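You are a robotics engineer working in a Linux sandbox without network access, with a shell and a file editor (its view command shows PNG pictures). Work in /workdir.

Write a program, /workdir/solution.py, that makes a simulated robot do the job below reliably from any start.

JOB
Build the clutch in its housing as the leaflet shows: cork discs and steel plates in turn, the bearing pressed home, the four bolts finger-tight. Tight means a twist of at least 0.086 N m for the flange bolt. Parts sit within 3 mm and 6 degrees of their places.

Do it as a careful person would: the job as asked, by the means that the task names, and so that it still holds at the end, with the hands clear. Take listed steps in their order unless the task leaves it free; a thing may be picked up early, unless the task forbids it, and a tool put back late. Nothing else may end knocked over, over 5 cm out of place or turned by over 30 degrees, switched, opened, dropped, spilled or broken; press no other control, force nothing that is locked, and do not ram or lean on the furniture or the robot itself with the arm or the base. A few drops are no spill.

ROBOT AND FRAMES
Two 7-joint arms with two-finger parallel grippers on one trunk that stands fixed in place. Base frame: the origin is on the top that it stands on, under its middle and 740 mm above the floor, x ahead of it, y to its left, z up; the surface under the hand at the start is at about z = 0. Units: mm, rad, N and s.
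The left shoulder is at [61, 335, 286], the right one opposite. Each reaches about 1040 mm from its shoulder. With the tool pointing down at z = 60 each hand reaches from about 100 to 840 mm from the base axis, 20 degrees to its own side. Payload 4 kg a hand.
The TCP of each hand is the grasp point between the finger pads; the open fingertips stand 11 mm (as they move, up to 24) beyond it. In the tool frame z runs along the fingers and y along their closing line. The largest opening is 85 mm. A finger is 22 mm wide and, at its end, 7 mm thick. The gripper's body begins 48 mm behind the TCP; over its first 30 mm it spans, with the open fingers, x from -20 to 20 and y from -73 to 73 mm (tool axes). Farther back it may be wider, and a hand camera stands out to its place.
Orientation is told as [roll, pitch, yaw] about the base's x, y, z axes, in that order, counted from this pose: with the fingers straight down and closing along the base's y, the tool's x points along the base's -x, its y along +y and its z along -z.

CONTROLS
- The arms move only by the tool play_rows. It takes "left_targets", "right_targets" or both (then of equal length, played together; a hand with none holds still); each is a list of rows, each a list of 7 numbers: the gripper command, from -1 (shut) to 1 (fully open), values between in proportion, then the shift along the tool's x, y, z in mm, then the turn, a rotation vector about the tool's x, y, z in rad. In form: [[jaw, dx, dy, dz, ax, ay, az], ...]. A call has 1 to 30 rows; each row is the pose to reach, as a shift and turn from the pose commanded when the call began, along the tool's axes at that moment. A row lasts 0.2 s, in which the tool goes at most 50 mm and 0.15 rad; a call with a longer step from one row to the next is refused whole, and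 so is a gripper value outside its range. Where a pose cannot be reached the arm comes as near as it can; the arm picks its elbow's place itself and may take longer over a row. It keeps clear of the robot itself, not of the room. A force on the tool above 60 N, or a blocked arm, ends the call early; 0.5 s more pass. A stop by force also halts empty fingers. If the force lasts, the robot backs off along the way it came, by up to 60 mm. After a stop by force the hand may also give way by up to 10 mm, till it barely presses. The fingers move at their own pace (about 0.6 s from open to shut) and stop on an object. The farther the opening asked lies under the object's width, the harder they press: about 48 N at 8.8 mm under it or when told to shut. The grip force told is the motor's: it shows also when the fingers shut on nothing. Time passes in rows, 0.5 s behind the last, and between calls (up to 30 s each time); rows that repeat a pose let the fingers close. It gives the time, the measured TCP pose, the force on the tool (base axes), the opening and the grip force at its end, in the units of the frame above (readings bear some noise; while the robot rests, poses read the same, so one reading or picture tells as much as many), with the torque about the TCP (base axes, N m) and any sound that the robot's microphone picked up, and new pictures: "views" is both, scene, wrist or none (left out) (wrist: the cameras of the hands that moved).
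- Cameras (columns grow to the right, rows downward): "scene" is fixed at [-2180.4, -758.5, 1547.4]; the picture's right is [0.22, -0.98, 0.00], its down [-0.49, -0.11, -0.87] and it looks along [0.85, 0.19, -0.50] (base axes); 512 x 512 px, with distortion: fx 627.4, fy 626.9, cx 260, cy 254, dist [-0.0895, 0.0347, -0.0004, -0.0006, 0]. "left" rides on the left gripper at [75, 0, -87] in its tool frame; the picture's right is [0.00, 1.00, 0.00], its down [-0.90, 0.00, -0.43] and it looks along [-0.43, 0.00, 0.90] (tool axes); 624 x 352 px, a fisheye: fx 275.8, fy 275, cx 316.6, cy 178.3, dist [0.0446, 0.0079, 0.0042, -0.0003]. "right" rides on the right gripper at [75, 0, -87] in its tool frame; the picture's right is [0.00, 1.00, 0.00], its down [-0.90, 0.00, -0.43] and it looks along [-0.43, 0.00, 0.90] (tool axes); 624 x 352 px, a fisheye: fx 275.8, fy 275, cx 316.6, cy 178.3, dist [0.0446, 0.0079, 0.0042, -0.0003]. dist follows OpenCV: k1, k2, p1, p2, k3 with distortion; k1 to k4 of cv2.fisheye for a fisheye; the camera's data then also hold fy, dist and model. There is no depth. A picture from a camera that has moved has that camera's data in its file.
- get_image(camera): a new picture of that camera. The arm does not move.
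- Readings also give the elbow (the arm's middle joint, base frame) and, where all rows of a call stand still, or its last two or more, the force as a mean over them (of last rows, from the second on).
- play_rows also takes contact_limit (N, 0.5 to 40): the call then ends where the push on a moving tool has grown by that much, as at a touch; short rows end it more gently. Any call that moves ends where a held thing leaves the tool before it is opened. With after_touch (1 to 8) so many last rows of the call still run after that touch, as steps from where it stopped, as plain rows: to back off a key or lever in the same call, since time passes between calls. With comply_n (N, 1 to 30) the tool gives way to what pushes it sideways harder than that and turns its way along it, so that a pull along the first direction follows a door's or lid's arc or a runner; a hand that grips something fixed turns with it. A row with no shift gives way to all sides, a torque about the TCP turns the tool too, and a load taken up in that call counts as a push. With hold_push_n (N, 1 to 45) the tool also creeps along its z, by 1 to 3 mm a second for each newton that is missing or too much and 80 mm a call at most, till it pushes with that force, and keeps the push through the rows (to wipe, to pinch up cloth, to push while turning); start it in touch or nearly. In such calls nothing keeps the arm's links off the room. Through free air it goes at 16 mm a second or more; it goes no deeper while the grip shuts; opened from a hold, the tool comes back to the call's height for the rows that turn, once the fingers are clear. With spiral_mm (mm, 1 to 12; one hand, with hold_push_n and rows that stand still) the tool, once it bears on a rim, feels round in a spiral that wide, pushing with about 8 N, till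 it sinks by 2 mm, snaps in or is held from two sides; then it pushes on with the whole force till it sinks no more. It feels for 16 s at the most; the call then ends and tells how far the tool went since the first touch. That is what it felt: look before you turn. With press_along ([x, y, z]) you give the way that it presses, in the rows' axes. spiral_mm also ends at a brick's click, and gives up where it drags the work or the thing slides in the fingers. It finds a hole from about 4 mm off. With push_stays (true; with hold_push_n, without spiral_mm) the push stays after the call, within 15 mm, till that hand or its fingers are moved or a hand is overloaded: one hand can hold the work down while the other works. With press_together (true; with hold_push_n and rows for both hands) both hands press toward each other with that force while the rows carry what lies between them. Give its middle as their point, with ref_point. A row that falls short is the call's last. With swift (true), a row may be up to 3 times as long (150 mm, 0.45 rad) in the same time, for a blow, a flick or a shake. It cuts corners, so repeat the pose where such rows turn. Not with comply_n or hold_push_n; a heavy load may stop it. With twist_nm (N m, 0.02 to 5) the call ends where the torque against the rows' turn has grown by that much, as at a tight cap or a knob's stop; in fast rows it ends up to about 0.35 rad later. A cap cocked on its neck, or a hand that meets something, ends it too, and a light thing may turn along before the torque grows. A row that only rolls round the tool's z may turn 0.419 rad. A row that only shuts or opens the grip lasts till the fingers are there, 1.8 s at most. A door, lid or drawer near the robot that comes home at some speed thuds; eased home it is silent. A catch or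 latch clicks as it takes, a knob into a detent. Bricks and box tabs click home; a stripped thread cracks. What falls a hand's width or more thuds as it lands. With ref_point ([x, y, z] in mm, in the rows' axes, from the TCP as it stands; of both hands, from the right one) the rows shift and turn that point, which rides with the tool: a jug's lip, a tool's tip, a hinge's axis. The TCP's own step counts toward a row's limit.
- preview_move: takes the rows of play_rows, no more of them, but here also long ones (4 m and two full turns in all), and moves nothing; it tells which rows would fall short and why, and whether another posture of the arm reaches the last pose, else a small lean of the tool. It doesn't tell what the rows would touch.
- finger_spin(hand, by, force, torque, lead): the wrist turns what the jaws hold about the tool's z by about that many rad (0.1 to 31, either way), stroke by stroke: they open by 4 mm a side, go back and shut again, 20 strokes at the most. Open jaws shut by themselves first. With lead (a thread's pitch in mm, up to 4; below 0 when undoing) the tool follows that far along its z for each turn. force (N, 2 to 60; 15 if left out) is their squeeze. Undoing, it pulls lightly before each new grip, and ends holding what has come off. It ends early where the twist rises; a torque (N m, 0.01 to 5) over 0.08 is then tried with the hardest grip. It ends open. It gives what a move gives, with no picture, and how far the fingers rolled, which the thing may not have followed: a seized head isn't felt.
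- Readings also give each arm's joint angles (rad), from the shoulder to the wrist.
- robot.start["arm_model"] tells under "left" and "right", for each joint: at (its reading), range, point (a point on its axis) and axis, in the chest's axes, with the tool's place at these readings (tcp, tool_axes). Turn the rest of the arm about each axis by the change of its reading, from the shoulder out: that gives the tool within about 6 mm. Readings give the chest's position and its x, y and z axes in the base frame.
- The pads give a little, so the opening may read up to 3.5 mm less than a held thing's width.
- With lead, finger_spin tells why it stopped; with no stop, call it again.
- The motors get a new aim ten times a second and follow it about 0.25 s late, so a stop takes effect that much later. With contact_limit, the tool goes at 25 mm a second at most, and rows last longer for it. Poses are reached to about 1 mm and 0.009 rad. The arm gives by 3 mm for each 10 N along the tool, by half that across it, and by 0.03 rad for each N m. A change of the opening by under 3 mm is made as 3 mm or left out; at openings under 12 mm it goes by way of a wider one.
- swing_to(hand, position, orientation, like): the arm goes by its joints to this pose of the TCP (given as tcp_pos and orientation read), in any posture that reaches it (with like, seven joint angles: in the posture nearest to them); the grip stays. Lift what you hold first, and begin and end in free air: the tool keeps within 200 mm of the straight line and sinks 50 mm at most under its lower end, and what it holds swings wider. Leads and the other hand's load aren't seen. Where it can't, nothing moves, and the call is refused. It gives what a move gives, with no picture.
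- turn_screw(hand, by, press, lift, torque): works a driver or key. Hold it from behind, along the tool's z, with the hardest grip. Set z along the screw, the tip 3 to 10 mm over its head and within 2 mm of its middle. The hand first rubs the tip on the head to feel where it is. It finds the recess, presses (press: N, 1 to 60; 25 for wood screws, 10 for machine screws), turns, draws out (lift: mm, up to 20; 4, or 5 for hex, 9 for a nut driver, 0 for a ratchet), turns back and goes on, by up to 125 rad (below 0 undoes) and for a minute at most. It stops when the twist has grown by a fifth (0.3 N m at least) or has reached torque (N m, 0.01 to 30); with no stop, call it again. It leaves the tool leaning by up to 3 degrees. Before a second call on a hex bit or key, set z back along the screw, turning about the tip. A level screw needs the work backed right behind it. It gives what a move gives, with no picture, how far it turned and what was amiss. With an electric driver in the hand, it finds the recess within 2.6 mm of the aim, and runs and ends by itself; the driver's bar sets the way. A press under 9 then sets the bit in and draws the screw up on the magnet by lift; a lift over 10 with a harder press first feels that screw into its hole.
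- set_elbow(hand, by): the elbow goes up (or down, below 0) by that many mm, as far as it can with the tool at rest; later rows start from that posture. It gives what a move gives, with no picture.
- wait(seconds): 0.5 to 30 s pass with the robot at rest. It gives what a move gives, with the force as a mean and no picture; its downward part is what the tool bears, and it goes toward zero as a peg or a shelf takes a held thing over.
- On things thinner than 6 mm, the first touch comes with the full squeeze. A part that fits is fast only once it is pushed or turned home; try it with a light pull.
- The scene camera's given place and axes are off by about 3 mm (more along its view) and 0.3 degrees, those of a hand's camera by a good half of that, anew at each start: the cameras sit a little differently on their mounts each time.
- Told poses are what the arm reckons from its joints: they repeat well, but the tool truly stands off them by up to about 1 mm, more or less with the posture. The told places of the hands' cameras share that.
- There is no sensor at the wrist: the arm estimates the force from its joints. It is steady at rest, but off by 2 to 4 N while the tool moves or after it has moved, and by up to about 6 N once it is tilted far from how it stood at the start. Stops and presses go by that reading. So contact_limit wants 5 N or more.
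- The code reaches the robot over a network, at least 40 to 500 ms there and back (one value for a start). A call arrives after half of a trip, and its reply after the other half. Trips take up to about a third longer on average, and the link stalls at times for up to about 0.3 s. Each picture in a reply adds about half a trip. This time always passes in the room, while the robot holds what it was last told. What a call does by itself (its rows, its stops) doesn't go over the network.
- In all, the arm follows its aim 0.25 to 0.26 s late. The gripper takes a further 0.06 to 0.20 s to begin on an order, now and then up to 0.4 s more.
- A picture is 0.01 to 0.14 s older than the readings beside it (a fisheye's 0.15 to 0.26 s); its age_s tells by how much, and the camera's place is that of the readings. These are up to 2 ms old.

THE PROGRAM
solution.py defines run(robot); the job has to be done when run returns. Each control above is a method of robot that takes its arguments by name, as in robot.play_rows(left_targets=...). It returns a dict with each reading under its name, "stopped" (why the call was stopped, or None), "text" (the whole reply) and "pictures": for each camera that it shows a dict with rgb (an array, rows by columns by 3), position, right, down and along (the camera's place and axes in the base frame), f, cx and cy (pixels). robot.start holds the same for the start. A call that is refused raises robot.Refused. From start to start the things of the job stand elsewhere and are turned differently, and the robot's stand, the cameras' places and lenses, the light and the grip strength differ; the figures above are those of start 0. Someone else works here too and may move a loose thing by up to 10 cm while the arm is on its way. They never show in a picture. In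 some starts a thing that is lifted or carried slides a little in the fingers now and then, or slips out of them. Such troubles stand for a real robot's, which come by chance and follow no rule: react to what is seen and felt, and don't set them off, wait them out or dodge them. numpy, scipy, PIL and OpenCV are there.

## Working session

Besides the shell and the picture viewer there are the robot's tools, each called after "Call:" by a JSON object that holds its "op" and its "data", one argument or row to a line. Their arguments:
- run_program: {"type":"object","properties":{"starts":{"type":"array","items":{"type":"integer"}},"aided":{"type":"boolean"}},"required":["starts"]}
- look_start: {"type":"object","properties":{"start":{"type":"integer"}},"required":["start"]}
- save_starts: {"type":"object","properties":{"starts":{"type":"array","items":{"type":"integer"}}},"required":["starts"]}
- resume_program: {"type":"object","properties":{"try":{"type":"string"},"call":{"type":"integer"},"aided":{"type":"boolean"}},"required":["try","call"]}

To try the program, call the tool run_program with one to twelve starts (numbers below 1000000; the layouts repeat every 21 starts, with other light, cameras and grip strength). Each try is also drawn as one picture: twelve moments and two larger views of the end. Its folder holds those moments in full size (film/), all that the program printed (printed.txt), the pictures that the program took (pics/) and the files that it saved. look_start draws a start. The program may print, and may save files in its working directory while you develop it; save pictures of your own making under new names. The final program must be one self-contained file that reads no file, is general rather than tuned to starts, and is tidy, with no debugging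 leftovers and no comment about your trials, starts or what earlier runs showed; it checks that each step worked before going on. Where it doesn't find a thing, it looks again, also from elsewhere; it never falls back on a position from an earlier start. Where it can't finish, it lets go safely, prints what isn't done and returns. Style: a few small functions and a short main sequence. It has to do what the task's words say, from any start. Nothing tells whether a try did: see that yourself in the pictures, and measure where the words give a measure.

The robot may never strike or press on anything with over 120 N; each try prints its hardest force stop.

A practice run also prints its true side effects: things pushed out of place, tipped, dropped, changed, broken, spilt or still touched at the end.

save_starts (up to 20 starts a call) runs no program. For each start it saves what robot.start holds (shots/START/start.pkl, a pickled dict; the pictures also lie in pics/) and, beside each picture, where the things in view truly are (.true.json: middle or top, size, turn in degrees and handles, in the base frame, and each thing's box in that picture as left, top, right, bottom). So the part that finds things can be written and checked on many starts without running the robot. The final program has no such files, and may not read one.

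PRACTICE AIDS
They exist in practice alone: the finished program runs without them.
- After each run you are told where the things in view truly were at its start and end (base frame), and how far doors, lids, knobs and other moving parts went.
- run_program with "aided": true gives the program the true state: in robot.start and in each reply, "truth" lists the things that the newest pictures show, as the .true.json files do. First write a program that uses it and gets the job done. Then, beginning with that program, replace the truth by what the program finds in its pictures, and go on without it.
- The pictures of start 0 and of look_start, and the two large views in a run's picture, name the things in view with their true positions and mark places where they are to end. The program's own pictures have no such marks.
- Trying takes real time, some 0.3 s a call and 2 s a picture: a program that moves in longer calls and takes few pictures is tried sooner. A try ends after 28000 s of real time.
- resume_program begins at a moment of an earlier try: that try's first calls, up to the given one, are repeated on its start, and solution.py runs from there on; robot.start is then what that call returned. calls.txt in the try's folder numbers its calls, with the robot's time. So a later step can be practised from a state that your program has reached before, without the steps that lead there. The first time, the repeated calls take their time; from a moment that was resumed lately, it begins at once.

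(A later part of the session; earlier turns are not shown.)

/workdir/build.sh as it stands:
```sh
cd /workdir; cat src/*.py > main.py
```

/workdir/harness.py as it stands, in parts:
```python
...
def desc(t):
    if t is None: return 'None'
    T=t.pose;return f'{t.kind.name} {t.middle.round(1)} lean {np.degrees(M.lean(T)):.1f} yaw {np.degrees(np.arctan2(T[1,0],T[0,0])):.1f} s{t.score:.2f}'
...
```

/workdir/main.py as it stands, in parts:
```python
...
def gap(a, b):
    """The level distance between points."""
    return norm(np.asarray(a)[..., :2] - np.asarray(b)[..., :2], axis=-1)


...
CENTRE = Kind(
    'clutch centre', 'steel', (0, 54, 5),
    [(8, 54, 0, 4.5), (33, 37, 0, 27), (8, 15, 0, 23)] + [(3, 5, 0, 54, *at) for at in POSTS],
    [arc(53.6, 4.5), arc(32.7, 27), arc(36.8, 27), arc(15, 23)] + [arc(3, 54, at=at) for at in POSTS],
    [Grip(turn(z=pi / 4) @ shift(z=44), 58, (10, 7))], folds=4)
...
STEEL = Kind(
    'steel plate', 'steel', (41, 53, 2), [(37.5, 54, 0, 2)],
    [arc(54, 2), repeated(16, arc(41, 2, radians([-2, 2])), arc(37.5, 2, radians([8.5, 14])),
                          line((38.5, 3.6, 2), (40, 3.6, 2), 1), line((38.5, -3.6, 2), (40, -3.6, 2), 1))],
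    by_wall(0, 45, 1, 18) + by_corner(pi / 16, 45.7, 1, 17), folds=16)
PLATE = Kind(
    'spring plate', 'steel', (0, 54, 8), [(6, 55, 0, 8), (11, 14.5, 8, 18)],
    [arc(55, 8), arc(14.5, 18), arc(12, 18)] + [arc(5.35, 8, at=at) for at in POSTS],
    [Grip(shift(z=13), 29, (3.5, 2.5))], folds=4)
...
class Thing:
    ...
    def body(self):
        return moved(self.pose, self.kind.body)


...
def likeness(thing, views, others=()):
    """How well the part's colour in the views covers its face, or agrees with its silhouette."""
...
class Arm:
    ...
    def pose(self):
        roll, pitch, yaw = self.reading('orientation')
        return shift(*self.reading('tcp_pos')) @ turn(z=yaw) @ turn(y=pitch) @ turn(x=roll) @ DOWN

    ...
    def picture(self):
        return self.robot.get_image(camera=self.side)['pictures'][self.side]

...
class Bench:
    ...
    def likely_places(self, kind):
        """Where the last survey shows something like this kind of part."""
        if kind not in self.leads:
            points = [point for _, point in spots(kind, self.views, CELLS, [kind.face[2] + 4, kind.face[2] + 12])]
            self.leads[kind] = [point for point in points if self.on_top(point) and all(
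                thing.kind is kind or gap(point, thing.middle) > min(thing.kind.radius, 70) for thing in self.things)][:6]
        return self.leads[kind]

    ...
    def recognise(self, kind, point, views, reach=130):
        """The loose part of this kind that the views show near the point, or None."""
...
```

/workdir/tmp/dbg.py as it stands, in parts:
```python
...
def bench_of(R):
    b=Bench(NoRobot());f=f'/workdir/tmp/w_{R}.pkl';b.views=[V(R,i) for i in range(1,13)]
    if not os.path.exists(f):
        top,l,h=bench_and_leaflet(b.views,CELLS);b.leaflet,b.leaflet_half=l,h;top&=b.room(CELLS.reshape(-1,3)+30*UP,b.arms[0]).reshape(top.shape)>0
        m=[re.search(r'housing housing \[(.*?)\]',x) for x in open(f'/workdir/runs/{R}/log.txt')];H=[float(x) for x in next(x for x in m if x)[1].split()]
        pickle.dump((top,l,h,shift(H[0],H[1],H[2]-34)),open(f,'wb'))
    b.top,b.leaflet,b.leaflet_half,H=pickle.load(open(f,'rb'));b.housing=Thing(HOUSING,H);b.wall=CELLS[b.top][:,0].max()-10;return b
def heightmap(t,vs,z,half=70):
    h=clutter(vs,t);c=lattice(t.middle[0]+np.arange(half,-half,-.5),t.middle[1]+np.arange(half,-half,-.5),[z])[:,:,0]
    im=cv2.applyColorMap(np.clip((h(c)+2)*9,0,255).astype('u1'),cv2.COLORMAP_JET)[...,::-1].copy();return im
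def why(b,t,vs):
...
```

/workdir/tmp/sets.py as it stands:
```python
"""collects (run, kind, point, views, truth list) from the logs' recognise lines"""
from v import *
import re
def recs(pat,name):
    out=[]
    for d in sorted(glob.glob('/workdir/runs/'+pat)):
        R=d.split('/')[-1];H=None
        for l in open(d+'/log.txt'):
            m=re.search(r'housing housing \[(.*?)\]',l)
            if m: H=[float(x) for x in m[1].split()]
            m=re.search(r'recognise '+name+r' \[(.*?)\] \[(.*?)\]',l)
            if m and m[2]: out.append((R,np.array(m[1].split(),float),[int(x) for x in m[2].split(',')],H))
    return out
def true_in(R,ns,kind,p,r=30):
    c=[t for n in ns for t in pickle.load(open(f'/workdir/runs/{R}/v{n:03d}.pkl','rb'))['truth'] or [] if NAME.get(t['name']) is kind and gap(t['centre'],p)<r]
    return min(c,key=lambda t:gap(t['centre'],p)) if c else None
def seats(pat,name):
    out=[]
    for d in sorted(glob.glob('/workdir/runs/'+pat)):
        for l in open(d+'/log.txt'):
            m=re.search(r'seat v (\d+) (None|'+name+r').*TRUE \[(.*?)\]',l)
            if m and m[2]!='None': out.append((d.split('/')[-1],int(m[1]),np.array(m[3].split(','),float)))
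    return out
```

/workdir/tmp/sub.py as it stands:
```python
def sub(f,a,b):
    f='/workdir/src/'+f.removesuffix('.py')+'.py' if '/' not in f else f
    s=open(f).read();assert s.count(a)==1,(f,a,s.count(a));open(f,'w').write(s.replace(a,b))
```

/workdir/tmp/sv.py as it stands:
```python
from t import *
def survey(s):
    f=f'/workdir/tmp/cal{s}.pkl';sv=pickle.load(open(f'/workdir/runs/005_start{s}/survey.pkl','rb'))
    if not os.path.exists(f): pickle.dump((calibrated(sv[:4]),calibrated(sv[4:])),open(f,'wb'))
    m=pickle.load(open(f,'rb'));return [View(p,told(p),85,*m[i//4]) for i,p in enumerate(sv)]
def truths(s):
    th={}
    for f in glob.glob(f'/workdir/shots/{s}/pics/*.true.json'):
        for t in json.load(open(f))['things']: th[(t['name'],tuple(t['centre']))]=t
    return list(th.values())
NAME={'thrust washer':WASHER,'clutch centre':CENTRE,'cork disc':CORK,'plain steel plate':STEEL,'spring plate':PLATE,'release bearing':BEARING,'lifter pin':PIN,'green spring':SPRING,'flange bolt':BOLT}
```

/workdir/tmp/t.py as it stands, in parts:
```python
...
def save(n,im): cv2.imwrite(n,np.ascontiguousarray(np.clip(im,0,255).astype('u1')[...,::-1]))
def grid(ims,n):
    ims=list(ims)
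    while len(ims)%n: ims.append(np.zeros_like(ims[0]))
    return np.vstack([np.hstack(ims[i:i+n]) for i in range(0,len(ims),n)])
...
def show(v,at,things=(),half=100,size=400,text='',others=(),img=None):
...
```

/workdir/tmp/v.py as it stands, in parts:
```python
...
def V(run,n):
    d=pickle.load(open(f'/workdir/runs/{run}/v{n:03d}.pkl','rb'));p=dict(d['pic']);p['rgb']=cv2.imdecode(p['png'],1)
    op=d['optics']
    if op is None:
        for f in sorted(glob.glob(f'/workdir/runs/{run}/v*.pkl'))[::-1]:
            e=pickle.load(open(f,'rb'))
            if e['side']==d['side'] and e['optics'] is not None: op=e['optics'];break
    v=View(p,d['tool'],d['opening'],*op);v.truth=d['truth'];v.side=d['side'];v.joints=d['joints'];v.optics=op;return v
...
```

```bash
cd /workdir; ./lg 030_start313 1750 3400 'seat|HOME|let go|=== |clutch v|!' 60; cat tmp/v.py; cd tmp; python3 -c "
from v import *
import glob
for n in range(158,260):
    try: v=V('030_start313',n)
    except: break
    print(n,[(t['centre'],t.get('tilt')) for t in v.truth if 'pin' in t['name']],end='; ')
"
```

```text
[1750] ! right stopped in row 8 (right hand): TOUCH [] p [258.9 -179. 116.8] F [1.6 0.9 0.4] w 16.4
[1750] let go at spring [260.5 -182.5 92.3] lean 0.3 yaw -66.3 s0.00 F [1.6 0.9 0.4]
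[1761] clutch v 190 [0.3 -0.1 1. ] [0. -0. -1.]
[1761] seat v 190 spring [259.8 -182.5 80.1] lean 0.0 yaw -0.7 s0.00 TRUE [258.0, -183.0, 81.0] yaw -21.0 tilt 0 0.1s
[1761] HOME
[1761] === build spring 67.5 built 15 cpu 255
[1808] clutch v 195 [0. -0.3 0.7] [0.1 0.1 -0.7]
[1814] clutch v 196 [-0. -0.2 0.6] [0.1 0.1 -0.9]
[1823] let go at spring [292.9 -217.6 81.5] lean 0.1 yaw 134.6 s0.00 F [0.3 -0.1 7.7]
[1834] clutch v 198 [-0.3 -0.3 0.7] [0. -0. -1.4]
[1834] seat v 198 spring [292.7 -217.2 79.7] lean 0.0 yaw -1.1 s0.00 TRUE [292.0, -218.0, 81.0] yaw 61.0 tilt 0 0.1s
[1834] HOME
[1834] === build bolt 84 built 16 cpu 264
[1897] clutch v 203 [0.2 -1.5 0.5] [-0. -0. 0.6]
[1903] clutch v 204 [0.6 -2. 0.1] [0. -0. -0.3]
[1914] ! right stopped in row 3 (right hand): it sank and bears again, or is held from two sides ['the right tool went since the first touch: [-1.0, 2.2, -6.9]'] p [285.8 -165. 100.1] F [-0.
[1914] let go at bolt [293. -182.5 97.1] lean 1.6 yaw 112.4 s0.00 F [-0.2 0.1 -0.1]
[1936] clutch v 206 [0.3 -0.1 0.5] [0. -0. -1.2]
[1936] seat v 206 bolt [294.2 -182.4 94.8] lean 0.1 yaw -0.7 s0.92 TRUE [294.0, -183.0, 96.0] yaw 113.0 tilt 0 0.2s
[1936] HOME
[1936] === tighten
[1960] clutch v 207 [-0.3 -0.8 0.7] [0.1 0. -1.5]
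[2145] ! left the twist at the wrist rose to the torque asked for [] p [293.6 -183.2 119.6] F [1.5 2. 0. ] w 21.2
[2159] ! left the twist at the wrist rose to the torque asked for [] p [293.7 -183.1 120.3] F [-0.3 1. -0.6] w 19.2
[2161] === build bolt 84 built 17 cpu 282
[2222] clutch v 212 [0.2 0. 0.8] [-0.1 -0.1 -1.7]
[2228] clutch v 213 [-0.7 1. 0.9] [-0.1 0. -0.1]
[2236] ! right stopped in row 5 (right hand): TOUCH [] p [266. -234.8 110.9] F [0. 1.7 6.1] w 18.8
[2243] ! right stopped in row 3 (right hand): it sank and bears again, or is held from two sides ['the right tool went since the first touch: [0.0, -0.6, -7.2]'] p [265.8 -235.5 103.2] F [-0
[2243] let go at bolt [258.8 -216.8 95. ] lean 1.8 yaw 110.6 s0.00 F [-0.4 1.9 3.2]
[2260] clutch v 215 [-0.2 0.2 0.7] [0. 0. -1.9]
[2260] seat v 215 bolt [258.5 -216.1 95.9] lean 0.2 yaw -1.4 s0.87 TRUE [294.0, -183.0, 90.0] yaw 112.0 tilt 0 0.2s
[2260] HOME
[2260] === tighten
[2282] clutch v 216 [0.2 -0.5 0.6] [0. 0. -1.9]
[2451] ! left it turns too hard, or the strokes slip, at about 0.12 N m [] p [259.2 -217.3 120.4] F [0.5 2.6 -1.6] w 19.2
[2471] ! left the twist at the wrist rose to the torque asked for [] p [258.2 -216.9 120.2] F [-0.7 1.6 -1.2] w 21.2
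[2489] ! left the twist at the wrist rose to the torque asked for [] p [258.5 -217.6 120.2] F [0. 2. 1.7] w 20.8
[2508] ! left the twist at the wrist rose to the torque asked for [] p [258.7 -217.1 120.7] F [-0.4 2.6 -0.7] w 20.8
[2522] ! left the twist at the wrist rose to the torque asked for [] p [258.5 -217.1 120.3] F [0.8 2.9 -1.1] w 21.2
[2523] === build bolt 84 built 18 cpu 298
[2586] let go at bolt [428.3 -172.3 10.2] lean 106.5 yaw 30.3 s0.00 F [1.1 1.2 3.6]
[2589] === build bolt 84 built 18 cpu 310
[2656] clutch v 225 [-0.5 -0.7 0.7] [-0. -0. -1.6]
[2662] clutch v 226 [1. -1.8 0.6] [-0. -0. -1.]
[2669] ! right stopped in row 4 (right hand): TOUCH [] p [251.3 -168.5 107.4] F [1.2 1.8 0.4] w 18.8
[2677] ! right stopped in row 3 (right hand): it sank and bears again, or is held from two sides ['the right tool went since the first touch: [-1.7, 2.5, -8.3]'] p [249.5 -165.9 99. ] F [1.1
[2677] let go at bolt [258.4 -182.1 96.8] lean 2.6 yaw 88.7 s0.00 F [1.1 0.5 0.9]
[2712] clutch v 228 [-0.5 -1.3 1.3] [-0.1 -0.1 -1.2]
[2712] seat v 228 bolt [259. -183.2 95.4] lean 0.3 yaw -1.2 s0.82 TRUE [294.0, -183.0, 90.0] yaw 112.0 tilt 0 0.1s
[2712] HOME
[2712] === tighten
[2723] clutch v 229 [-0.2 -0.8 0.7] [0.1 -0. -1.5]
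[2910] ! left the twist at the wrist rose to the torque asked for [] p [258.9 -182.1 120.5] F [-0.1 1.6 1.4] w 20.8
[2931] ! left the twist at the wrist rose to the torque asked for [] p [259.6 -182.8 120.7] F [0.7 1.8 0.9] w 20.8
[2946] ! left the twist at the wrist rose to the torque asked for [] p [259.1 -182.9 120.2] F [0.9 0.5 -0.4] w 20.8
[2959] ! left the twist at the wrist rose to the torque asked for [] p [258.7 -182.6 119.8] F [1.1 0.6 0.8] w 20.4
[2961] === build bolt 84 built 19 cpu 321
[3037] clutch v 234 [-0.1 1.1 0.2] [0. 0.1 -1.3]
[3044] clutch v 235 [-0.1 -0. 0.7] [0.1 0.1 -2. ]
...
from sv import *
def V(run,n):
    d=pickle.load(open(f'/workdir/runs/{run}/v{n:03d}.pkl','rb'));p=dict(d['pic']);p['rgb']=cv2.imdecode(p['png'],1)
    op=d['optics']
    if op is None:
        for f in sorted(glob.glob(f'/workdir/runs/{run}/v*.pkl'))[::-1]:
            e=pickle.load(open(f,'rb'))
            if e['side']==d['side'] and e['optics'] is not None: op=e['optics'];break
    v=View(p,d['tool'],d['opening'],*op);v.truth=d['truth'];v.side=d['side'];v.joints=d['joints'];v.optics=op;return v
RUNS=['016_start20']+[f'017_start{s}' for s in (0,1,3,4,5,7,9,11,14,16,17,18)]
KIND={k.name:k for k in NAME.values()}
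class NoRobot:
    start=pickle.load(open('/workdir/shots/0/start.pkl','rb'))
def world(R):
    b=Bench(NoRobot());b.views=[V(R,i) for i in range(1,13)];f=f'/workdir/tmp/w_{R}.pkl'
    if not os.path.exists(f):
        top,l,h=bench_and_leaflet(b.views,CELLS);b.leaflet,b.leaflet_half=l,h;top&=b.room(CELLS.reshape(-1,3)+30*UP,b.arms[0]).reshape(top.shape)>0
        b.top=top;b.look_at=lambda p:[V(R,13),V(R,14)];H=b.locate_housing();pickle.dump((top,l,h,H.pose),open(f,'wb'))
    b.top,b.leaflet,b.leaflet_half,H=pickle.load(open(f,'rb'));b.housing=Thing(HOUSING,H);b.wall=CELLS[b.top][:,0].max()-5
    looks,tr=pickle.load(open(f'/workdir/runs/{R}/looks.pkl','rb'));return b,looks,tr
def nearest_true(tr,kind,p):
    c=[t for t in tr if NAME.get(t['name']) is kind and gap(t['centre'],p)<25]
    return min(c,key=lambda t:gap(t['centre'],p)) if c else None
158 [([277.0, -200.0, 97.0], 1)]; 159 [([276.0, -199.0, 81.0], 0)]; 160 [([276.0, -199.0, 81.0], 0)]; 161 []; 162 []; 163 []; 164 []; 165 []; 166 []; 167 []; 168 []; 169 []; 170 []; 171 []; 172 []; 173 [([276.0, -199.0, 81.0], 0)]; 174 [([276.0, -199.0, 81.0], 0)]; 175 []; 176 []; 177 []; 178 []; 179 [([276.0, -199.0, 81.0], 0)]; 180 [([276.0, -199.0, 81.0], 0)]; 181 [([533.0, -147.0, 7.0], 90)]; 182 [([533.0, -147.0, 7.0], 90)]; 183 []; 184 []; 185 []; 186 []; 187 [([533.0, -147.0, 7.0], 90)]; 188 [([533.0, -147.0, 7.0], 90)]; 189 [([533.0, -147.0, 7.0], 90)]; 190 [([533.0, -147.0, 7.0], 90)]; 191 []; 192 [([533.0, -147.0, 7.0], 90)]; 193 [([533.0, -147.0, 7.0], 90)]; 194 []; 195 [([533.0, -147.0, 7.0], 90)]; 196 [([533.0, -147.0, 7.0], 90)]; 197 [([533.0, -147.0, 7.0], 90)]; 198 [([533.0, -147.0, 7.0], 90)]; 199 []; 200 []; 201 []; 202 []; 203 [([533.0, -147.0, 7.0], 90)]; 204 [([533.0, -147.0, 7.0], 90)]; 205 [([533.0, -147.0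, 7.0], 90)]; 206 [([533.0, -147.0, 7.0], 90)]; 207 [([533.0, -147.0, 7.0], 90)]; 208 [([533.0, -147.0, 7.0], 90)]; 209 [([533.0, -147.0, 7.0], 90)]; 210 [([533.0, -147.0, 7.0], 90)]; 211 [([533.0, -147.0, 7.0], 90)]; 212 [([533.0, -147.0, 7.0], 90)]; 213 [([533.0, -147.0, 7.0], 90)]; 214 [([533.0, -147.0, 7.0], 90)]; 215 [([533.0, -147.0, 7.0], 90)]; 216 [([533.0, -147.0, 7.0], 90)]; 217 [([533.0, -147.0, 7.0], 90)]; 218 [([533.0, -147.0, 7.0], 90)]; 219 [([533.0, -147.0, 7.0], 90)]; 220 [([533.0, -147.0, 7.0], 90)]; 221 [([533.0, -147.0, 7.0], 90)]; 222 [([533.0, -147.0, 7.0], 90)]; 223 [([533.0, -147.0, 7.0], 90)]; 224 [([533.0, -147.0, 7.0], 90)]; 225 [([533.0, -147.0, 7.0], 90)]; 226 [([533.0, -147.0, 7.0], 90)]; 227 [([533.0, -147.0, 7.0], 90)]; 228 [([533.0, -147.0, 7.0], 90)]; 229 [([533.0, -147.0, 7.0], 90)]; 230 [([533.0, -147.0, 7.0], 90)]; 231 [([533.0, -147.0, 7.0], 90)]; 232 [([533.0, -147.0, 7.0], 90)]; 233 [([533.0, -147.0, 7.0], 90)]; 234 [([533.0, -147.0, 7.0], 90)]; 235 [([533.0, -147.0, 7.0], 90)]; 236 [([533.0, -147.0, 7.0], 90)]; 237 [([533.0, -147.0, 7.0], 90)]; 238 [([533.0, -147.0, 7.0], 90)]; 
```

```bash
cd /workdir/tmp; grep -n "def grid\|def save" -A6 sv.py | head -30; awk '$2>1660 && $2<1700' ../runs/030_start313/calls.txt | tr '\n' ';'; python3 -c "
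from v import *
ims=[V('030_start313',n).picture['rgb'] for n in (179,180,181,182)]
save(grid(ims,2),'a.png')" ; python3 -c "
from v import *
for n in range(186,240):
    v=V('030_start313',n)
    print(n,[(t['centre'],t.get('tilt')) for t in v.truth if 'green' in t['name'] and t['centre'][2]>50 and (t['tilt']>5 or t['centre'][2]>82)],end='; ')
"
```

```text
928 1662.2 s swing_to;929 1663.3 s play_rows;930 1663.5 s get_image;931 1665.9 s play_rows;932 1667.0 s play_rows;933 1668.2 s play_rows;934 1669.3 s play_rows;935 1669.5 s get_image;936 1671.8 s play_rows;937 1672.9 s play_rows;938 1674.1 s play_rows;939 1675.2 s play_rows;940 1677.7 s play_rows;941 1679.6 s play_rows;942 1681.1 s play_rows;943 1682.9 s play_rows;944 1684.2 s play_rows;945 1690.5 s swing_to;946 1691.6 s play_rows;947 1691.8 s get_image;948 1693.5 s play_rows;949 1694.6 s play_rows;950 1694.8 s get_image;951 1699.9 s play_rows;186 [([270.0, -197.0, 93.0], 62)]; 187 [([258.0, -183.0, 119.0], 1)]; 188 [([258.0, -183.0, 111.0], 0)]; 189 [([270.0, -204.0, 89.0], 90)]; 190 [([270.0, -204.0, 89.0], 90)]; 191 []; 192 []; 193 []; 194 []; 195 [([293.0, -217.0, 118.0], 0), ([270.0, -204.0, 89.0], 90)]; 196 [([293.0, -218.0, 111.0], 1), ([270.0, -204.0, 89.0], 90)]; 197 [([269.0, -203.0, 89.0], 90)]; 198 [([269.0, -203.0, 89.0], 90)]; 199 []; 200 []; 201 []; 202 []; 203 [([269.0, -203.0, 89.0], 90)]; 204 [([269.0, -203.0, 89.0], 90)]; 205 [([269.0, -203.0, 89.0], 91)]; 206 [([269.0, -203.0, 89.0], 91)]; 207 [([269.0, -203.0, 89.0], 91)]; 208 [([269.0, -203.0, 89.0], 91)]; 209 [([269.0, -203.0, 89.0], 91)]; 210 [([269.0, -203.0, 89.0], 91)]; 211 [([269.0, -203.0, 89.0], 91)]; 212 [([269.0, -203.0, 89.0], 91)]; 213 [([269.0, -203.0, 89.0], 91)]; 214 [([277.0, -192.0, 89.0], 90)]; 215 [([277.0, -192.0, 89.0], 90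)]; 216 [([277.0, -192.0, 89.0], 90)]; 217 [([277.0, -193.0, 89.0], 90)]; 218 [([277.0, -193.0, 89.0], 90)]; 219 [([277.0, -193.0, 89.0], 90)]; 220 [([277.0, -193.0, 89.0], 90)]; 221 [([277.0, -193.0, 89.0], 90)]; 222 [([277.0, -193.0, 89.0], 90)]; 223 [([277.0, -193.0, 89.0], 90)]; 224 [([277.0, -193.0, 89.0], 90)]; 225 [([277.0, -193.0, 89.0], 90)]; 226 [([277.0, -193.0, 89.0], 90)]; 227 [([279.0, -194.0, 89.0], 90)]; 228 [([279.0, -194.0, 89.0], 90)]; 229 [([279.0, -194.0, 89.0], 90)]; 230 [([274.0, -200.0, 89.0], 91)]; 231 [([274.0, -200.0, 89.0], 91)]; 232 [([274.0, -200.0, 89.0], 91)]; 233 [([274.0, -200.0, 89.0], 91)]; 234 [([274.0, -200.0, 89.0], 91)]; 235 [([274.0, -200.0, 89.0], 91)]; 236 [([274.0, -200.0, 89.0], 91)]; 237 [([274.0, -200.0, 89.0], 91)]; 238 [([274.0, -200.0, 89.0], 91)]; Traceback (most recent call last):
  File "<string>", line 4, in <module>
    save(grid(ims,2),'a.png')
    ~~~~^^^^^^^^^^^^^^^^^^^^^
  File "/workdir/tmp/t.py", line 8, in save
    def save(n,im): cv2.imwrite(n,np.ascontiguousarray(np.clip(im,0,255).astype('u1')[...,::-1]))
                                                       ~~~~~~~^^^^^^^^^^
    return _wrapfunc(a, 'clip', a_min, a_max, out=out, **kwargs)
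    return _wrapit(obj, method, *args, **kwds)
    result = getattr(arr, method)(*args, **kwds)
    return um.clip(a, min, max, out=out, **kwargs)
           ~~~~~~~^^^^^^^^^^^^^^^^^^^^^^^^^^^^^^^^
numpy._core._exceptions._UFuncNoLoopError: ufunc 'clip' did not contain a loop with signature matching types (dtype('<U5'), dtype('int64'), dtype('int64')) -> None
Traceback (most recent call last):
  File "<string>", line 4, in <module>
    v=V('030_start313',n)
  File "/workdir/tmp/v.py", line 3, in V
    d=pickle.load(open(f'/workdir/runs/{run}/v{n:03d}.pkl','rb'));p=dict(d['pic']);p['rgb']=cv2.imdecode(p['png'],1)
                  ~~~~^^^^^^^^^^^^^^^^^^^^^^^^^^^^^^^^^^^^^^^^^^
FileNotFoundError: [Errno 2] No such file or directory: '/workdir/runs/030_start313/v239.pkl'
```

```bash
cd /workdir/tmp; cat t.py | head -20; python3 -c "
from v import *
ims=[V('030_start313',n).picture['rgb'] for n in (179,180,181,182)]
save('a.png',grid(ims,2))
for n in (180,181,182):
    print(n,[(t['centre'],t.get('tilt')) for t in V('030_start313',n).truth if 'green' in t['name']])
"
```

```text
import sys;sys.path.insert(0,'/workdir')
from main import *
import pickle,glob,os,json,time
np.set_printoptions(precision=2,suppress=True,linewidth=200)
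def L(d,k): return pickle.load(open(f'{d}/{k}.pkl','rb'))['pic']
def told(p):
    T=np.eye(4);T[:3]=np.array([p[k] for k in ('right','down','along','position')]).T;T[:3,:3]=Rotation.from_matrix(T[:3,:3]).as_matrix();return T@inv(MOUNT)
def save(n,im): cv2.imwrite(n,np.ascontiguousarray(np.clip(im,0,255).astype('u1')[...,::-1]))
def grid(ims,n):
    ims=list(ims)
    while len(ims)%n: ims.append(np.zeros_like(ims[0]))
    return np.vstack([np.hstack(ims[i:i+n]) for i in range(0,len(ims),n)])
PAL=np.array([(50,50,80),(20,20,50),(255,255,255),(0,0,0),(200,100,100),(150,110,50),(255,255,0),(0,255,0),(255,0,0),(0,200,255),(120,0,120)],'f4')
def show(v,at,things=(),half=100,size=400,text='',others=(),img=None):
    o=v.project(np.array(at,float));s=size/2/half
    M=np.array([[-s,0,size/2+s*o[0]],[0,-s,size/2+s*o[1]]])
    im=np.clip(cv2.warpAffine(v.rgb if img is None else img,M,(size,size),flags=cv2.INTER_CUBIC),0,255).astype('u1')
    for t in things:
        for u in v.project(v.edges_of(t,[*things,*others])[:,:3])@M[:,:2].T+M[:,2]:
            cv2.circle(im,(int(u[0]*8),int(u[1]*8)),7,(255,0,0),-1,cv2.LINE_AA,3)
180 [([293.0, -182.0, 81.0], 0), ([258.0, -217.0, 112.0], 0)]
181 [([569.0, 207.0, 12.0], 0), ([270.0, -197.0, 93.0], 62), ([258.0, -217.0, 81.0], 0)]
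182 [([270.0, -197.0, 93.0], 62), ([258.0, -217.0, 81.0], 0)]
```

View /workdir/tmp/a.png

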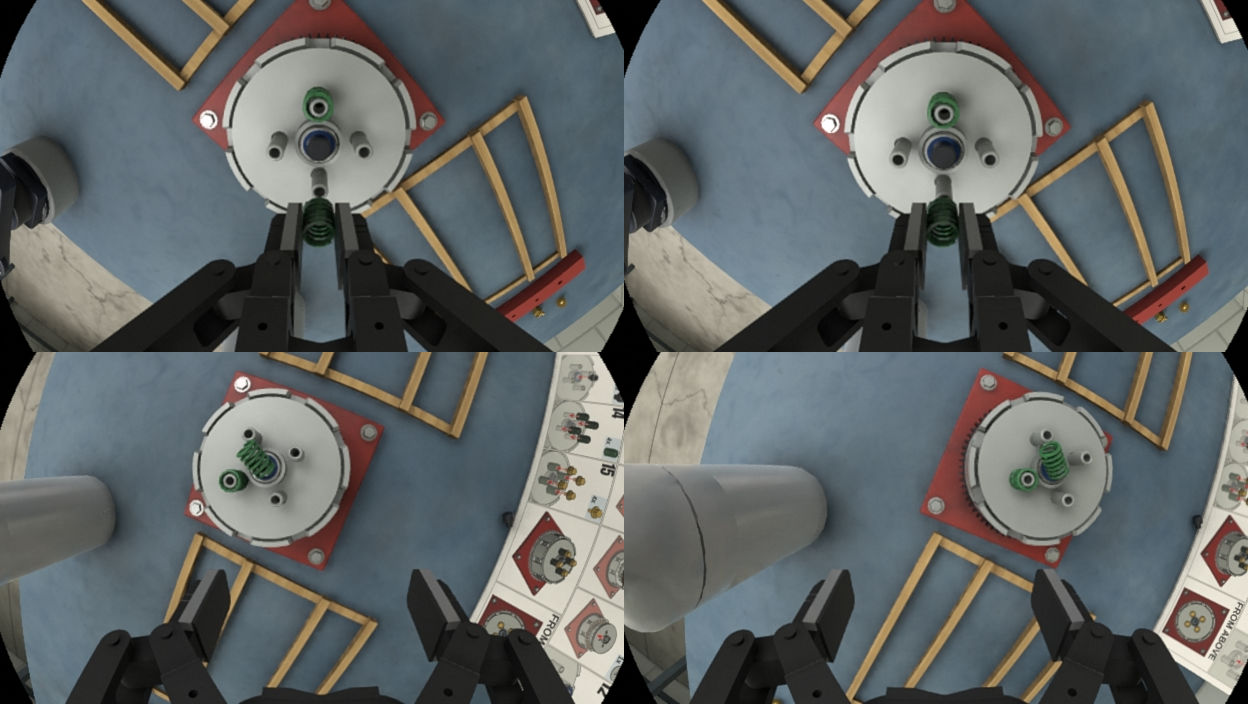

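```bash
cd /workdir; ./lg 030_start307 1690 1860 '' 30; echo; ./lg 030_start309 1380 1480 '' 20; ./lg 030_start309 2400 2740 '' 30
```

```text
[1700] ! right the twist at the wrist rose to the torque asked for [] p [257.2 15.5 119.1] F [-0.1 0.2 0.1] w 19.7
[1713] ! right the twist at the wrist rose to the torque asked for [] p [257.3 16. 119.4] F [0.7 -0.5 1.3] w 20.7
[1730] ! right the twist at the wrist rose to the torque asked for [] p [257.7 16.4 119.3] F [0.1 -0.4 -0.2] w 20.7
[1733] tighten done
[1733] === tighten
[1736] clutch v 187 [-0.2 -0. 0.1] [0.1 0.1 0.4]
[1756] ! right the twist at the wrist rose to the torque asked for [] p [258.6 16.8 120.2] F [0.3 0.4 0.1] w 20.7
[1775] ! right the twist at the wrist rose to the torque asked for [] p [258.3 16.3 119.1] F [-0.8 0.9 0. ] w 20.7
[1788] ! right the twist at the wrist rose to the torque asked for [] p [258.5 17.4 120.2] F [-0.5 0.3 0.2] w 20.4
[1789] tighten done
[1789] === build bolt 84 built 17 cpu 230
[1806] recognise bolt [322. -456. 19.] [188, 189, 190] bolt [327.6 -461.2 10.3] lean 112.0 yaw -37.6 s0.77 TRUE [327.0, -461.0, 10.0] yaw -103.0 tilt 112 5.0s
[1806] plan None 0.8s
[1806] set aside bolt [327.6 -461.2 10.3] lean 112.0 yaw -37.6 s0.77
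[1806] TROUBLE in build_in no hand gets over the part
[1806] PRINT Trying again: no hand gets over the part
[1817] === build bolt 84 built 17 cpu 239
[1829] recognise bolt [328. -461. 10.] [191, 192, 193] bolt [327.8 -461.1 10.3] lean 112.0 yaw -37.4 s0.74 TRUE [327.0, -461.0, 10.0] yaw -103.0 tilt 112 5.3s
[1829] plan None 0.8s
[1829] set aside bolt [327.8 -461.1 10.3] lean 112.0 yaw -37.4 s0.74
[1829] TROUBLE in build_in no hand gets over the part
[1829] PRINT Trying again: no hand gets over the part
[1840] === build bolt 84 built 17 cpu 249
[1853] recognise bolt [328. -461. 10.] [194, 195, 196] bolt [327.8 -461. 10.3] lean 112.0 yaw -37.1 s0.72 TRUE [327.0, -461.0, 10.0] yaw -103.0 tilt 112 3.8s
[1853] plan None 0.6s
[1853] set aside bolt [327.8 -461. 10.3] lean 112.0 yaw -37.1 s0.72
[1853] TROUBLE in build_in no hand gets over the part
[1853] PRINT Trying again: no hand gets over the part

[1381] clutch v 171 [-0.1 -0.5 0.3] [0. -0. 0.5]
[1381] seat v 171 spring [292.3 -217.4 80. ] lean 0.0 yaw -0.5 s0.00 TRUE [292.0, -218.0, 81.0] yaw 122.0 tilt 0 0.1s
[1381] HOME
[1381] === build bolt 84 built 16 cpu 202
[1401] recognise bolt [148. -678. 19.] [172, 173, 174] bolt [147.3 -674.6 10.2] lean 106.4 yaw 29.6 s0.81 TRUE [147.0, -675.0, 10.0] yaw -150.0 tilt 107 4.7s
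[1401] plan right w19 o31 tip1.0 tilt16u>tilt90 end[292.9 -183.1 86.7] c3.4 2.1s
[1432] picked v 175 w 18.8
[1433] TROUBLE in put_in the bolt slipped out
[1433] PRINT Trying again: the bolt slipped out
[1433] FREE right False bolt [377.7 -332.4 309.8] lean 90.0 yaw 178.9 s0.00
[1433] === build bolt 84 built 16 cpu 212
[1456] recognise bolt [378. -332. 14.] [176, 177, 178] None 3.9s
[1476] recognise bolt [456. -708. 19.] [179, 180, 181] bolt [456.6 -705.4 10.2] lean 106.4 yaw 154.6 s0.69 TRUE [457.0, -706.0, 10.0] yaw -27.0 tilt 107 4.9s
[1476] plan right w19 o31 tip1.0 tilt16u>tilt90 end[292.9 -183.1 86.7] c2.9 1.6s
[2510] ! left the twist at the wrist rose to the torque asked for [] p [259.1 -181.9 120.5] F [2.1 -1.2 -1.8] w 20.9
[2525] ! left the twist at the wrist rose to the torque asked for [] p [259.7 -182.7 119.6] F [2.5 -0.3 -2. ] w 20.9
[2538] ! left the twist at the wrist rose to the torque asked for [] p [259.6 -182.8 119.2] F [1.4 -1.2 -0.8] w 20.4
[2539] tighten done
[2539] === build bolt 84 built 19 cpu 261
[2539] survey 207
[2638] recognise bolt [78. -418. 19.] [219, 220, 221] bolt [66.8 -419.6 10.3] lean 112.0 yaw 127.2 s0.61 TRUE [67.0, -419.0, 10.0] yaw -121.0 tilt 112 5.2s
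[2638] plan None 0.8s
[2638] set aside bolt [66.8 -419.6 10.3] lean 112.0 yaw 127.2 s0.61
[2638] TROUBLE in build_in no hand gets over the part
[2638] PRINT Trying again: no hand gets over the part
[2646] === build bolt 84 built 19 cpu 273
[2678] recognise bolt [67. -420. 10.] [222, 223, 224] bolt [66.9 -419.5 10.3] lean 112.0 yaw 126.3 s0.76 TRUE [67.0, -419.0, 10.0] yaw -121.0 tilt 112 5.8s
[2678] plan None 1.0s
[2678] set aside bolt [66.9 -419.5 10.3] lean 112.0 yaw 126.3 s0.76
[2678] TROUBLE in build_in no hand gets over the part
[2678] PRINT Trying again: no hand gets over the part
[2688] === build bolt 84 built 19 cpu 282
[2729] recognise bolt [67. -419. 10.] [225, 226, 227] bolt [67.1 -419.4 10.3] lean 112.0 yaw 127.8 s0.74 TRUE [67.0, -419.0, 10.0] yaw -121.0 tilt 112 6.0s
[2729] plan None 0.9s
[2729] set aside bolt [67.1 -419.4 10.3] lean 112.0 yaw 127.8 s0.74
[2729] TROUBLE in build_in no hand gets over the part
[2729] PRINT Trying again: no hand gets over the part
[2738] === build bolt 84 built 19 cpu 290
```

```bash
cd /workdir; ./lg 030_start312 2480 3120 'TROUBLE|plan|picked|put down|let go|recog|aside' 40; ./lg 030_start312 1330 1400;  ./lg 030_start306 1640 1700
```

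```text
[2592] recognise bolt [456. -706. 19.] [197, 198, 199] bolt [457.3 -703.5 10.2] lean 106.4 yaw 147.1 s0.69 TRUE [209.0, -132.0, 90.0] yaw -95.0 tilt 0 4.1s
[2592] plan right w19 o31 tip3.4 tilt16u>tilt90 end[242.9 -166.7 84.7] c2.9 1.4s
[2617] picked v 200 w 18.8
[2617] TROUBLE in put_in the right arm has no clear way
[2629] let go at bolt [457.2 -703.8 10.7] lean 106.4 yaw -32.9 s0.00 F [0.7 -0.4 4.1]
[2633] put down [448. -697. 14.]
[2652] recognise bolt [457. -704. 14.] [201, 202, 203] bolt [455.8 -705.1 10.2] lean 106.4 yaw 148.5 s0.61 TRUE [209.0, -132.0, 90.0] yaw -95.0 tilt 0 3.6s
[2652] plan right w19 o31 tip3.4 tilt16u>tilt90 end[242.9 -166.7 84.7] c3.4 2.7s
[2678] picked v 204 w 18.4
[2678] TROUBLE in put_in the right arm has no clear way
[2686] let go at bolt [456. -705.4 10.5] lean 106.2 yaw -31.6 s0.00 F [2.1 -0.5 2.7]
[2689] put down [446. -699. 14.]
[2709] recognise bolt [456. -705. 14.] [205, 206, 207] bolt [455.9 -705.1 10.2] lean 106.4 yaw 146.5 s0.62 TRUE [209.0, -132.0, 90.0] yaw -95.0 tilt 0 5.5s
[2709] plan right w19 o31 tip3.4 tilt16u>tilt90 end[242.9 -166.7 84.7] c3.9 7.1s
[2737] picked v 208 w 18.4
[2737] TROUBLE in put_in the right arm has no clear way
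[2745] let go at bolt [456.2 -705. 10.4] lean 106.4 yaw -34.0 s0.00 F [-0.7 -0.4 3.3]
[2748] put down [446. -699. 14.]
[2767] recognise bolt [456. -705. 14.] [209, 210, 211] bolt [455.8 -704.2 10.2] lean 106.4 yaw 145.9 s0.66 TRUE [209.0, -132.0, 90.0] yaw -95.0 tilt 0 4.4s
[2767] plan right w19 o31 tip3.4 tilt16u>tilt90 end[242.9 -166.7 84.7] c4.4 5.5s
[2796] picked v 212 w 18.4
[2796] TROUBLE in put_in the right arm has no clear way
[2804] let go at bolt [455.6 -703.9 10.4] lean 106.5 yaw -33.1 s0.00 F [0.6 -0.2 3.6]
[2807] put down [446. -698. 14.]
[2827] recognise bolt [456. -704. 14.] [213, 214, 215] bolt [454.9 -703.5 10.2] lean 106.4 yaw 147.4 s0.71 TRUE [209.0, -132.0, 90.0] yaw -95.0 tilt 0 3.1s
[2827] plan right w19 o31 tip3.4 tilt16u>tilt90 end[242.9 -166.7 84.7] c4.9 5.1s
[2854] picked v 216 w 18.4
[2854] TROUBLE in put_in the right arm has no clear way
[2866] let go at bolt [455.5 -703.3 10.8] lean 106.4 yaw -30.8 s0.00 F [1.2 -1.3 2.3]
[2870] put down [445. -697. 14.]
[2889] recognise bolt [456. -703. 14.] [217, 218, 219] bolt [454.6 -706.7 10.3] lean 112.0 yaw 100.8 s0.68 TRUE [209.0, -132.0, 90.0] yaw -95.0 tilt 0 2.7s
[2889] plan right w19 o31 tip-0.1 tilt22u>tilt90 end[242.9 -166.7 83.7] c3.8 1.0s
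[2910] picked v 220 w 18.8
[2910] TROUBLE in put_in the right arm has no clear way
[2920] let go at bolt [455.3 -706.9 10.7] lean 112.3 yaw 34.7 s0.00 F [0.6 -0.3 2.8]
[2924] put down [444. -703. 15.]
[2943] recognise bolt [455. -707. 14.] [221, 222, 223] bolt [454.7 -706.7 10.3] lean 112.0 yaw 102.3 s0.70 TRUE [209.0, -132.0, 90.0] yaw -95.0 tilt 0 2.9s
[2943] plan right w19 o31 tip-0.1 tilt22u>tilt90 end[242.9 -166.7 83.7] c4.2 1.7s
[2969] picked v 224 w 18.8
[2969] TROUBLE in put_in the right arm has no clear way
...
[1340] recognise bearing [94. -410. 13.] [131, 132, 133] bearing [92.9 -408.9 4.5] lean 0.0 yaw 169.1 s0.71 TRUE [93.0, -409.0, 5.0] yaw -4.0 tilt 0 1.5s
[1340] plan None 1.7s
[1340] set aside bearing [92.9 -408.9 4.5] lean 0.0 yaw 169.1 s0.71
[1340] plan right w22 o34 tip-0.8 tilt60>tilt60 end[380. -176. 1.] c3.6 1.8s
[1340] plan right w22 o34 tip4.0 tilt0>tilt0 end[225.8 -149.9 74.2] c2.0 1.2s
[1363] TROUBLE in pick_up the right arm found no way: it found no way there; nothing moved
[1363] PRINT Trying again: the right arm found no way: it found no way there; nothing moved
[1363] === build bearing 71.5 built 10 cpu 151
[1651] recognise bolt [84. -408. 19.] [177, 178, 179] bolt [80.7 -408.5 10.2] lean 106.4 yaw 39.6 s0.54 TRUE [81.0, -408.0, 10.0] yaw -137.0 tilt 107 5.2s
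[1651] plan right w19 o31 tip0.3 tilt61>tilt45u end[292.3 -82.8 83.9] c3.9 1.2s
[1671] TROUBLE in pick_up the right arm found no way: it found no way there; nothing moved
[1671] PRINT Trying again: the right arm found no way: it found no way there; nothing moved
[1671] === build bolt 84 built 16 cpu 217
```

```bash
cd /workdir/tmp; cat > t7.py <<'E'
from dbg import *
ims=[]
for R,p,ns in (('030_start307',[328,-461,10],(191,192,193)),('030_start309',[67,-420,10],(222,223,224))):
    b=bench_of(R);vs=[V(R,n) for n in ns];t=b.recognise(BOLT,np.array(p,float),vs)
    print(desc(t),t.pose[:3,2],why(b,t,vs))
    ims+=[show(v,t.middle,[t],70,312) for v in vs]+[cv2.resize(heightmap(t,vs,5),(312,312))]
save('a.png',grid(ims,4))
E
timeout 500 python3 t7.py
```

```text
flange bolt [ 327.7 -461.2   10.3] lean 112.0 yaw -37.8 s0.73 [-0.88 -0.31 -0.37] {('right', 19, 'clutter'): 56, ('right', 23.8, 'body'): 36, ('left', 23.8, 'body'): 48}
flange bolt [  66.9 -419.5   10.3] lean 112.0 yaw 126.3 s0.77 [ 0.93  0.05 -0.37] {('right', 19, 'body'): 16, ('left', 23.8, 'body'): 36, ('right', 23.8, 'body'): 48}
```

View /workdir/tmp/a.png

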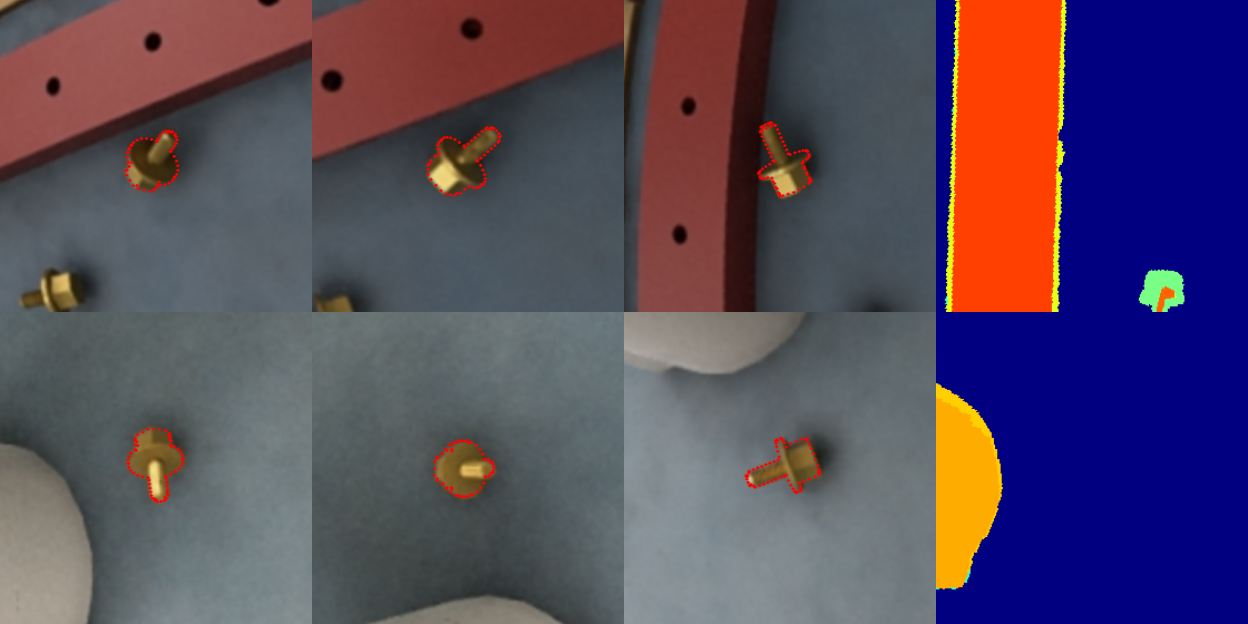

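```bash
cd /workdir/tmp; cat sub.py; python3 - <<'E'
from sub import sub
sub('d_find',"""    thing = max(rested + [thing for thing in free if thing.body[:, 2].min() > -1], key=worth)""","""    thing = max(rested + [thing for thing in free if thing.body[:, 2].min() > -1] or free, key=worth)""")
E
cd ..; sh build.sh; cd tmp; cat > t8.py <<'E'
from dbg import *
import main as M
ims=[]
m0=M.measure
def m(k,f,vs,o):
    t=m0(k,f,vs,o);print('   ',f[:3,3],'->',desc(t),round(likeness(t,vs,o),2));L.append(t);return t
M.measure=m
for R,k,ns in (('030_start317',PLATE,(19,20,21)),('030_start310',STEEL,(104,105,106)),('030_start324',STEEL,(96,97,98)),('030_start311',CENTRE,(16,17,18))):
    b=bench_of(R);vs=[V(R,n) for n in ns];L=[]
    P=b.likely_places(k);p=min(P,key=lambda p:gap(p,vs[1].eye));print(R,[x for x in P],p,[(t['centre'],t['tilt'],t['yaw']) for t in vs[1].truth if NAME.get(t['name']) is k])
    t=b.recognise(k,p,vs)
    ims+=[show(v,p,L[:1],150,400) for v in vs]
save('a.png',grid(ims,3))
E
timeout 550 python3 t8.py
```

```text
def sub(f,a,b):
    f='/workdir/src/'+f.removesuffix('.py')+'.py' if '/' not in f else f
    s=open(f).read();assert s.count(a)==1,(f,a,s.count(a));open(f,'w').write(s.replace(a,b))Traceback (most recent call last):
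  File "/workdir/tmp/t8.py", line 9, in <module>
    b=bench_of(R);vs=[V(R,n) for n in ns];L=[]
  File "/workdir/tmp/dbg.py", line 3, in bench_of
    b=Bench(NoRobot());f=f'/workdir/tmp/w_{R}.pkl';b.views=[V(R,i) for i in range(1,13)]
                                                            ~^^^^^
  File "/workdir/tmp/v.py", line 9, in V
    v=View(p,d['tool'],d['opening'],*op);v.truth=d['truth'];v.side=d['side'];v.joints=d['joints'];v.optics=op;return v
TypeError: Value after * must be an iterable, not NoneType
```

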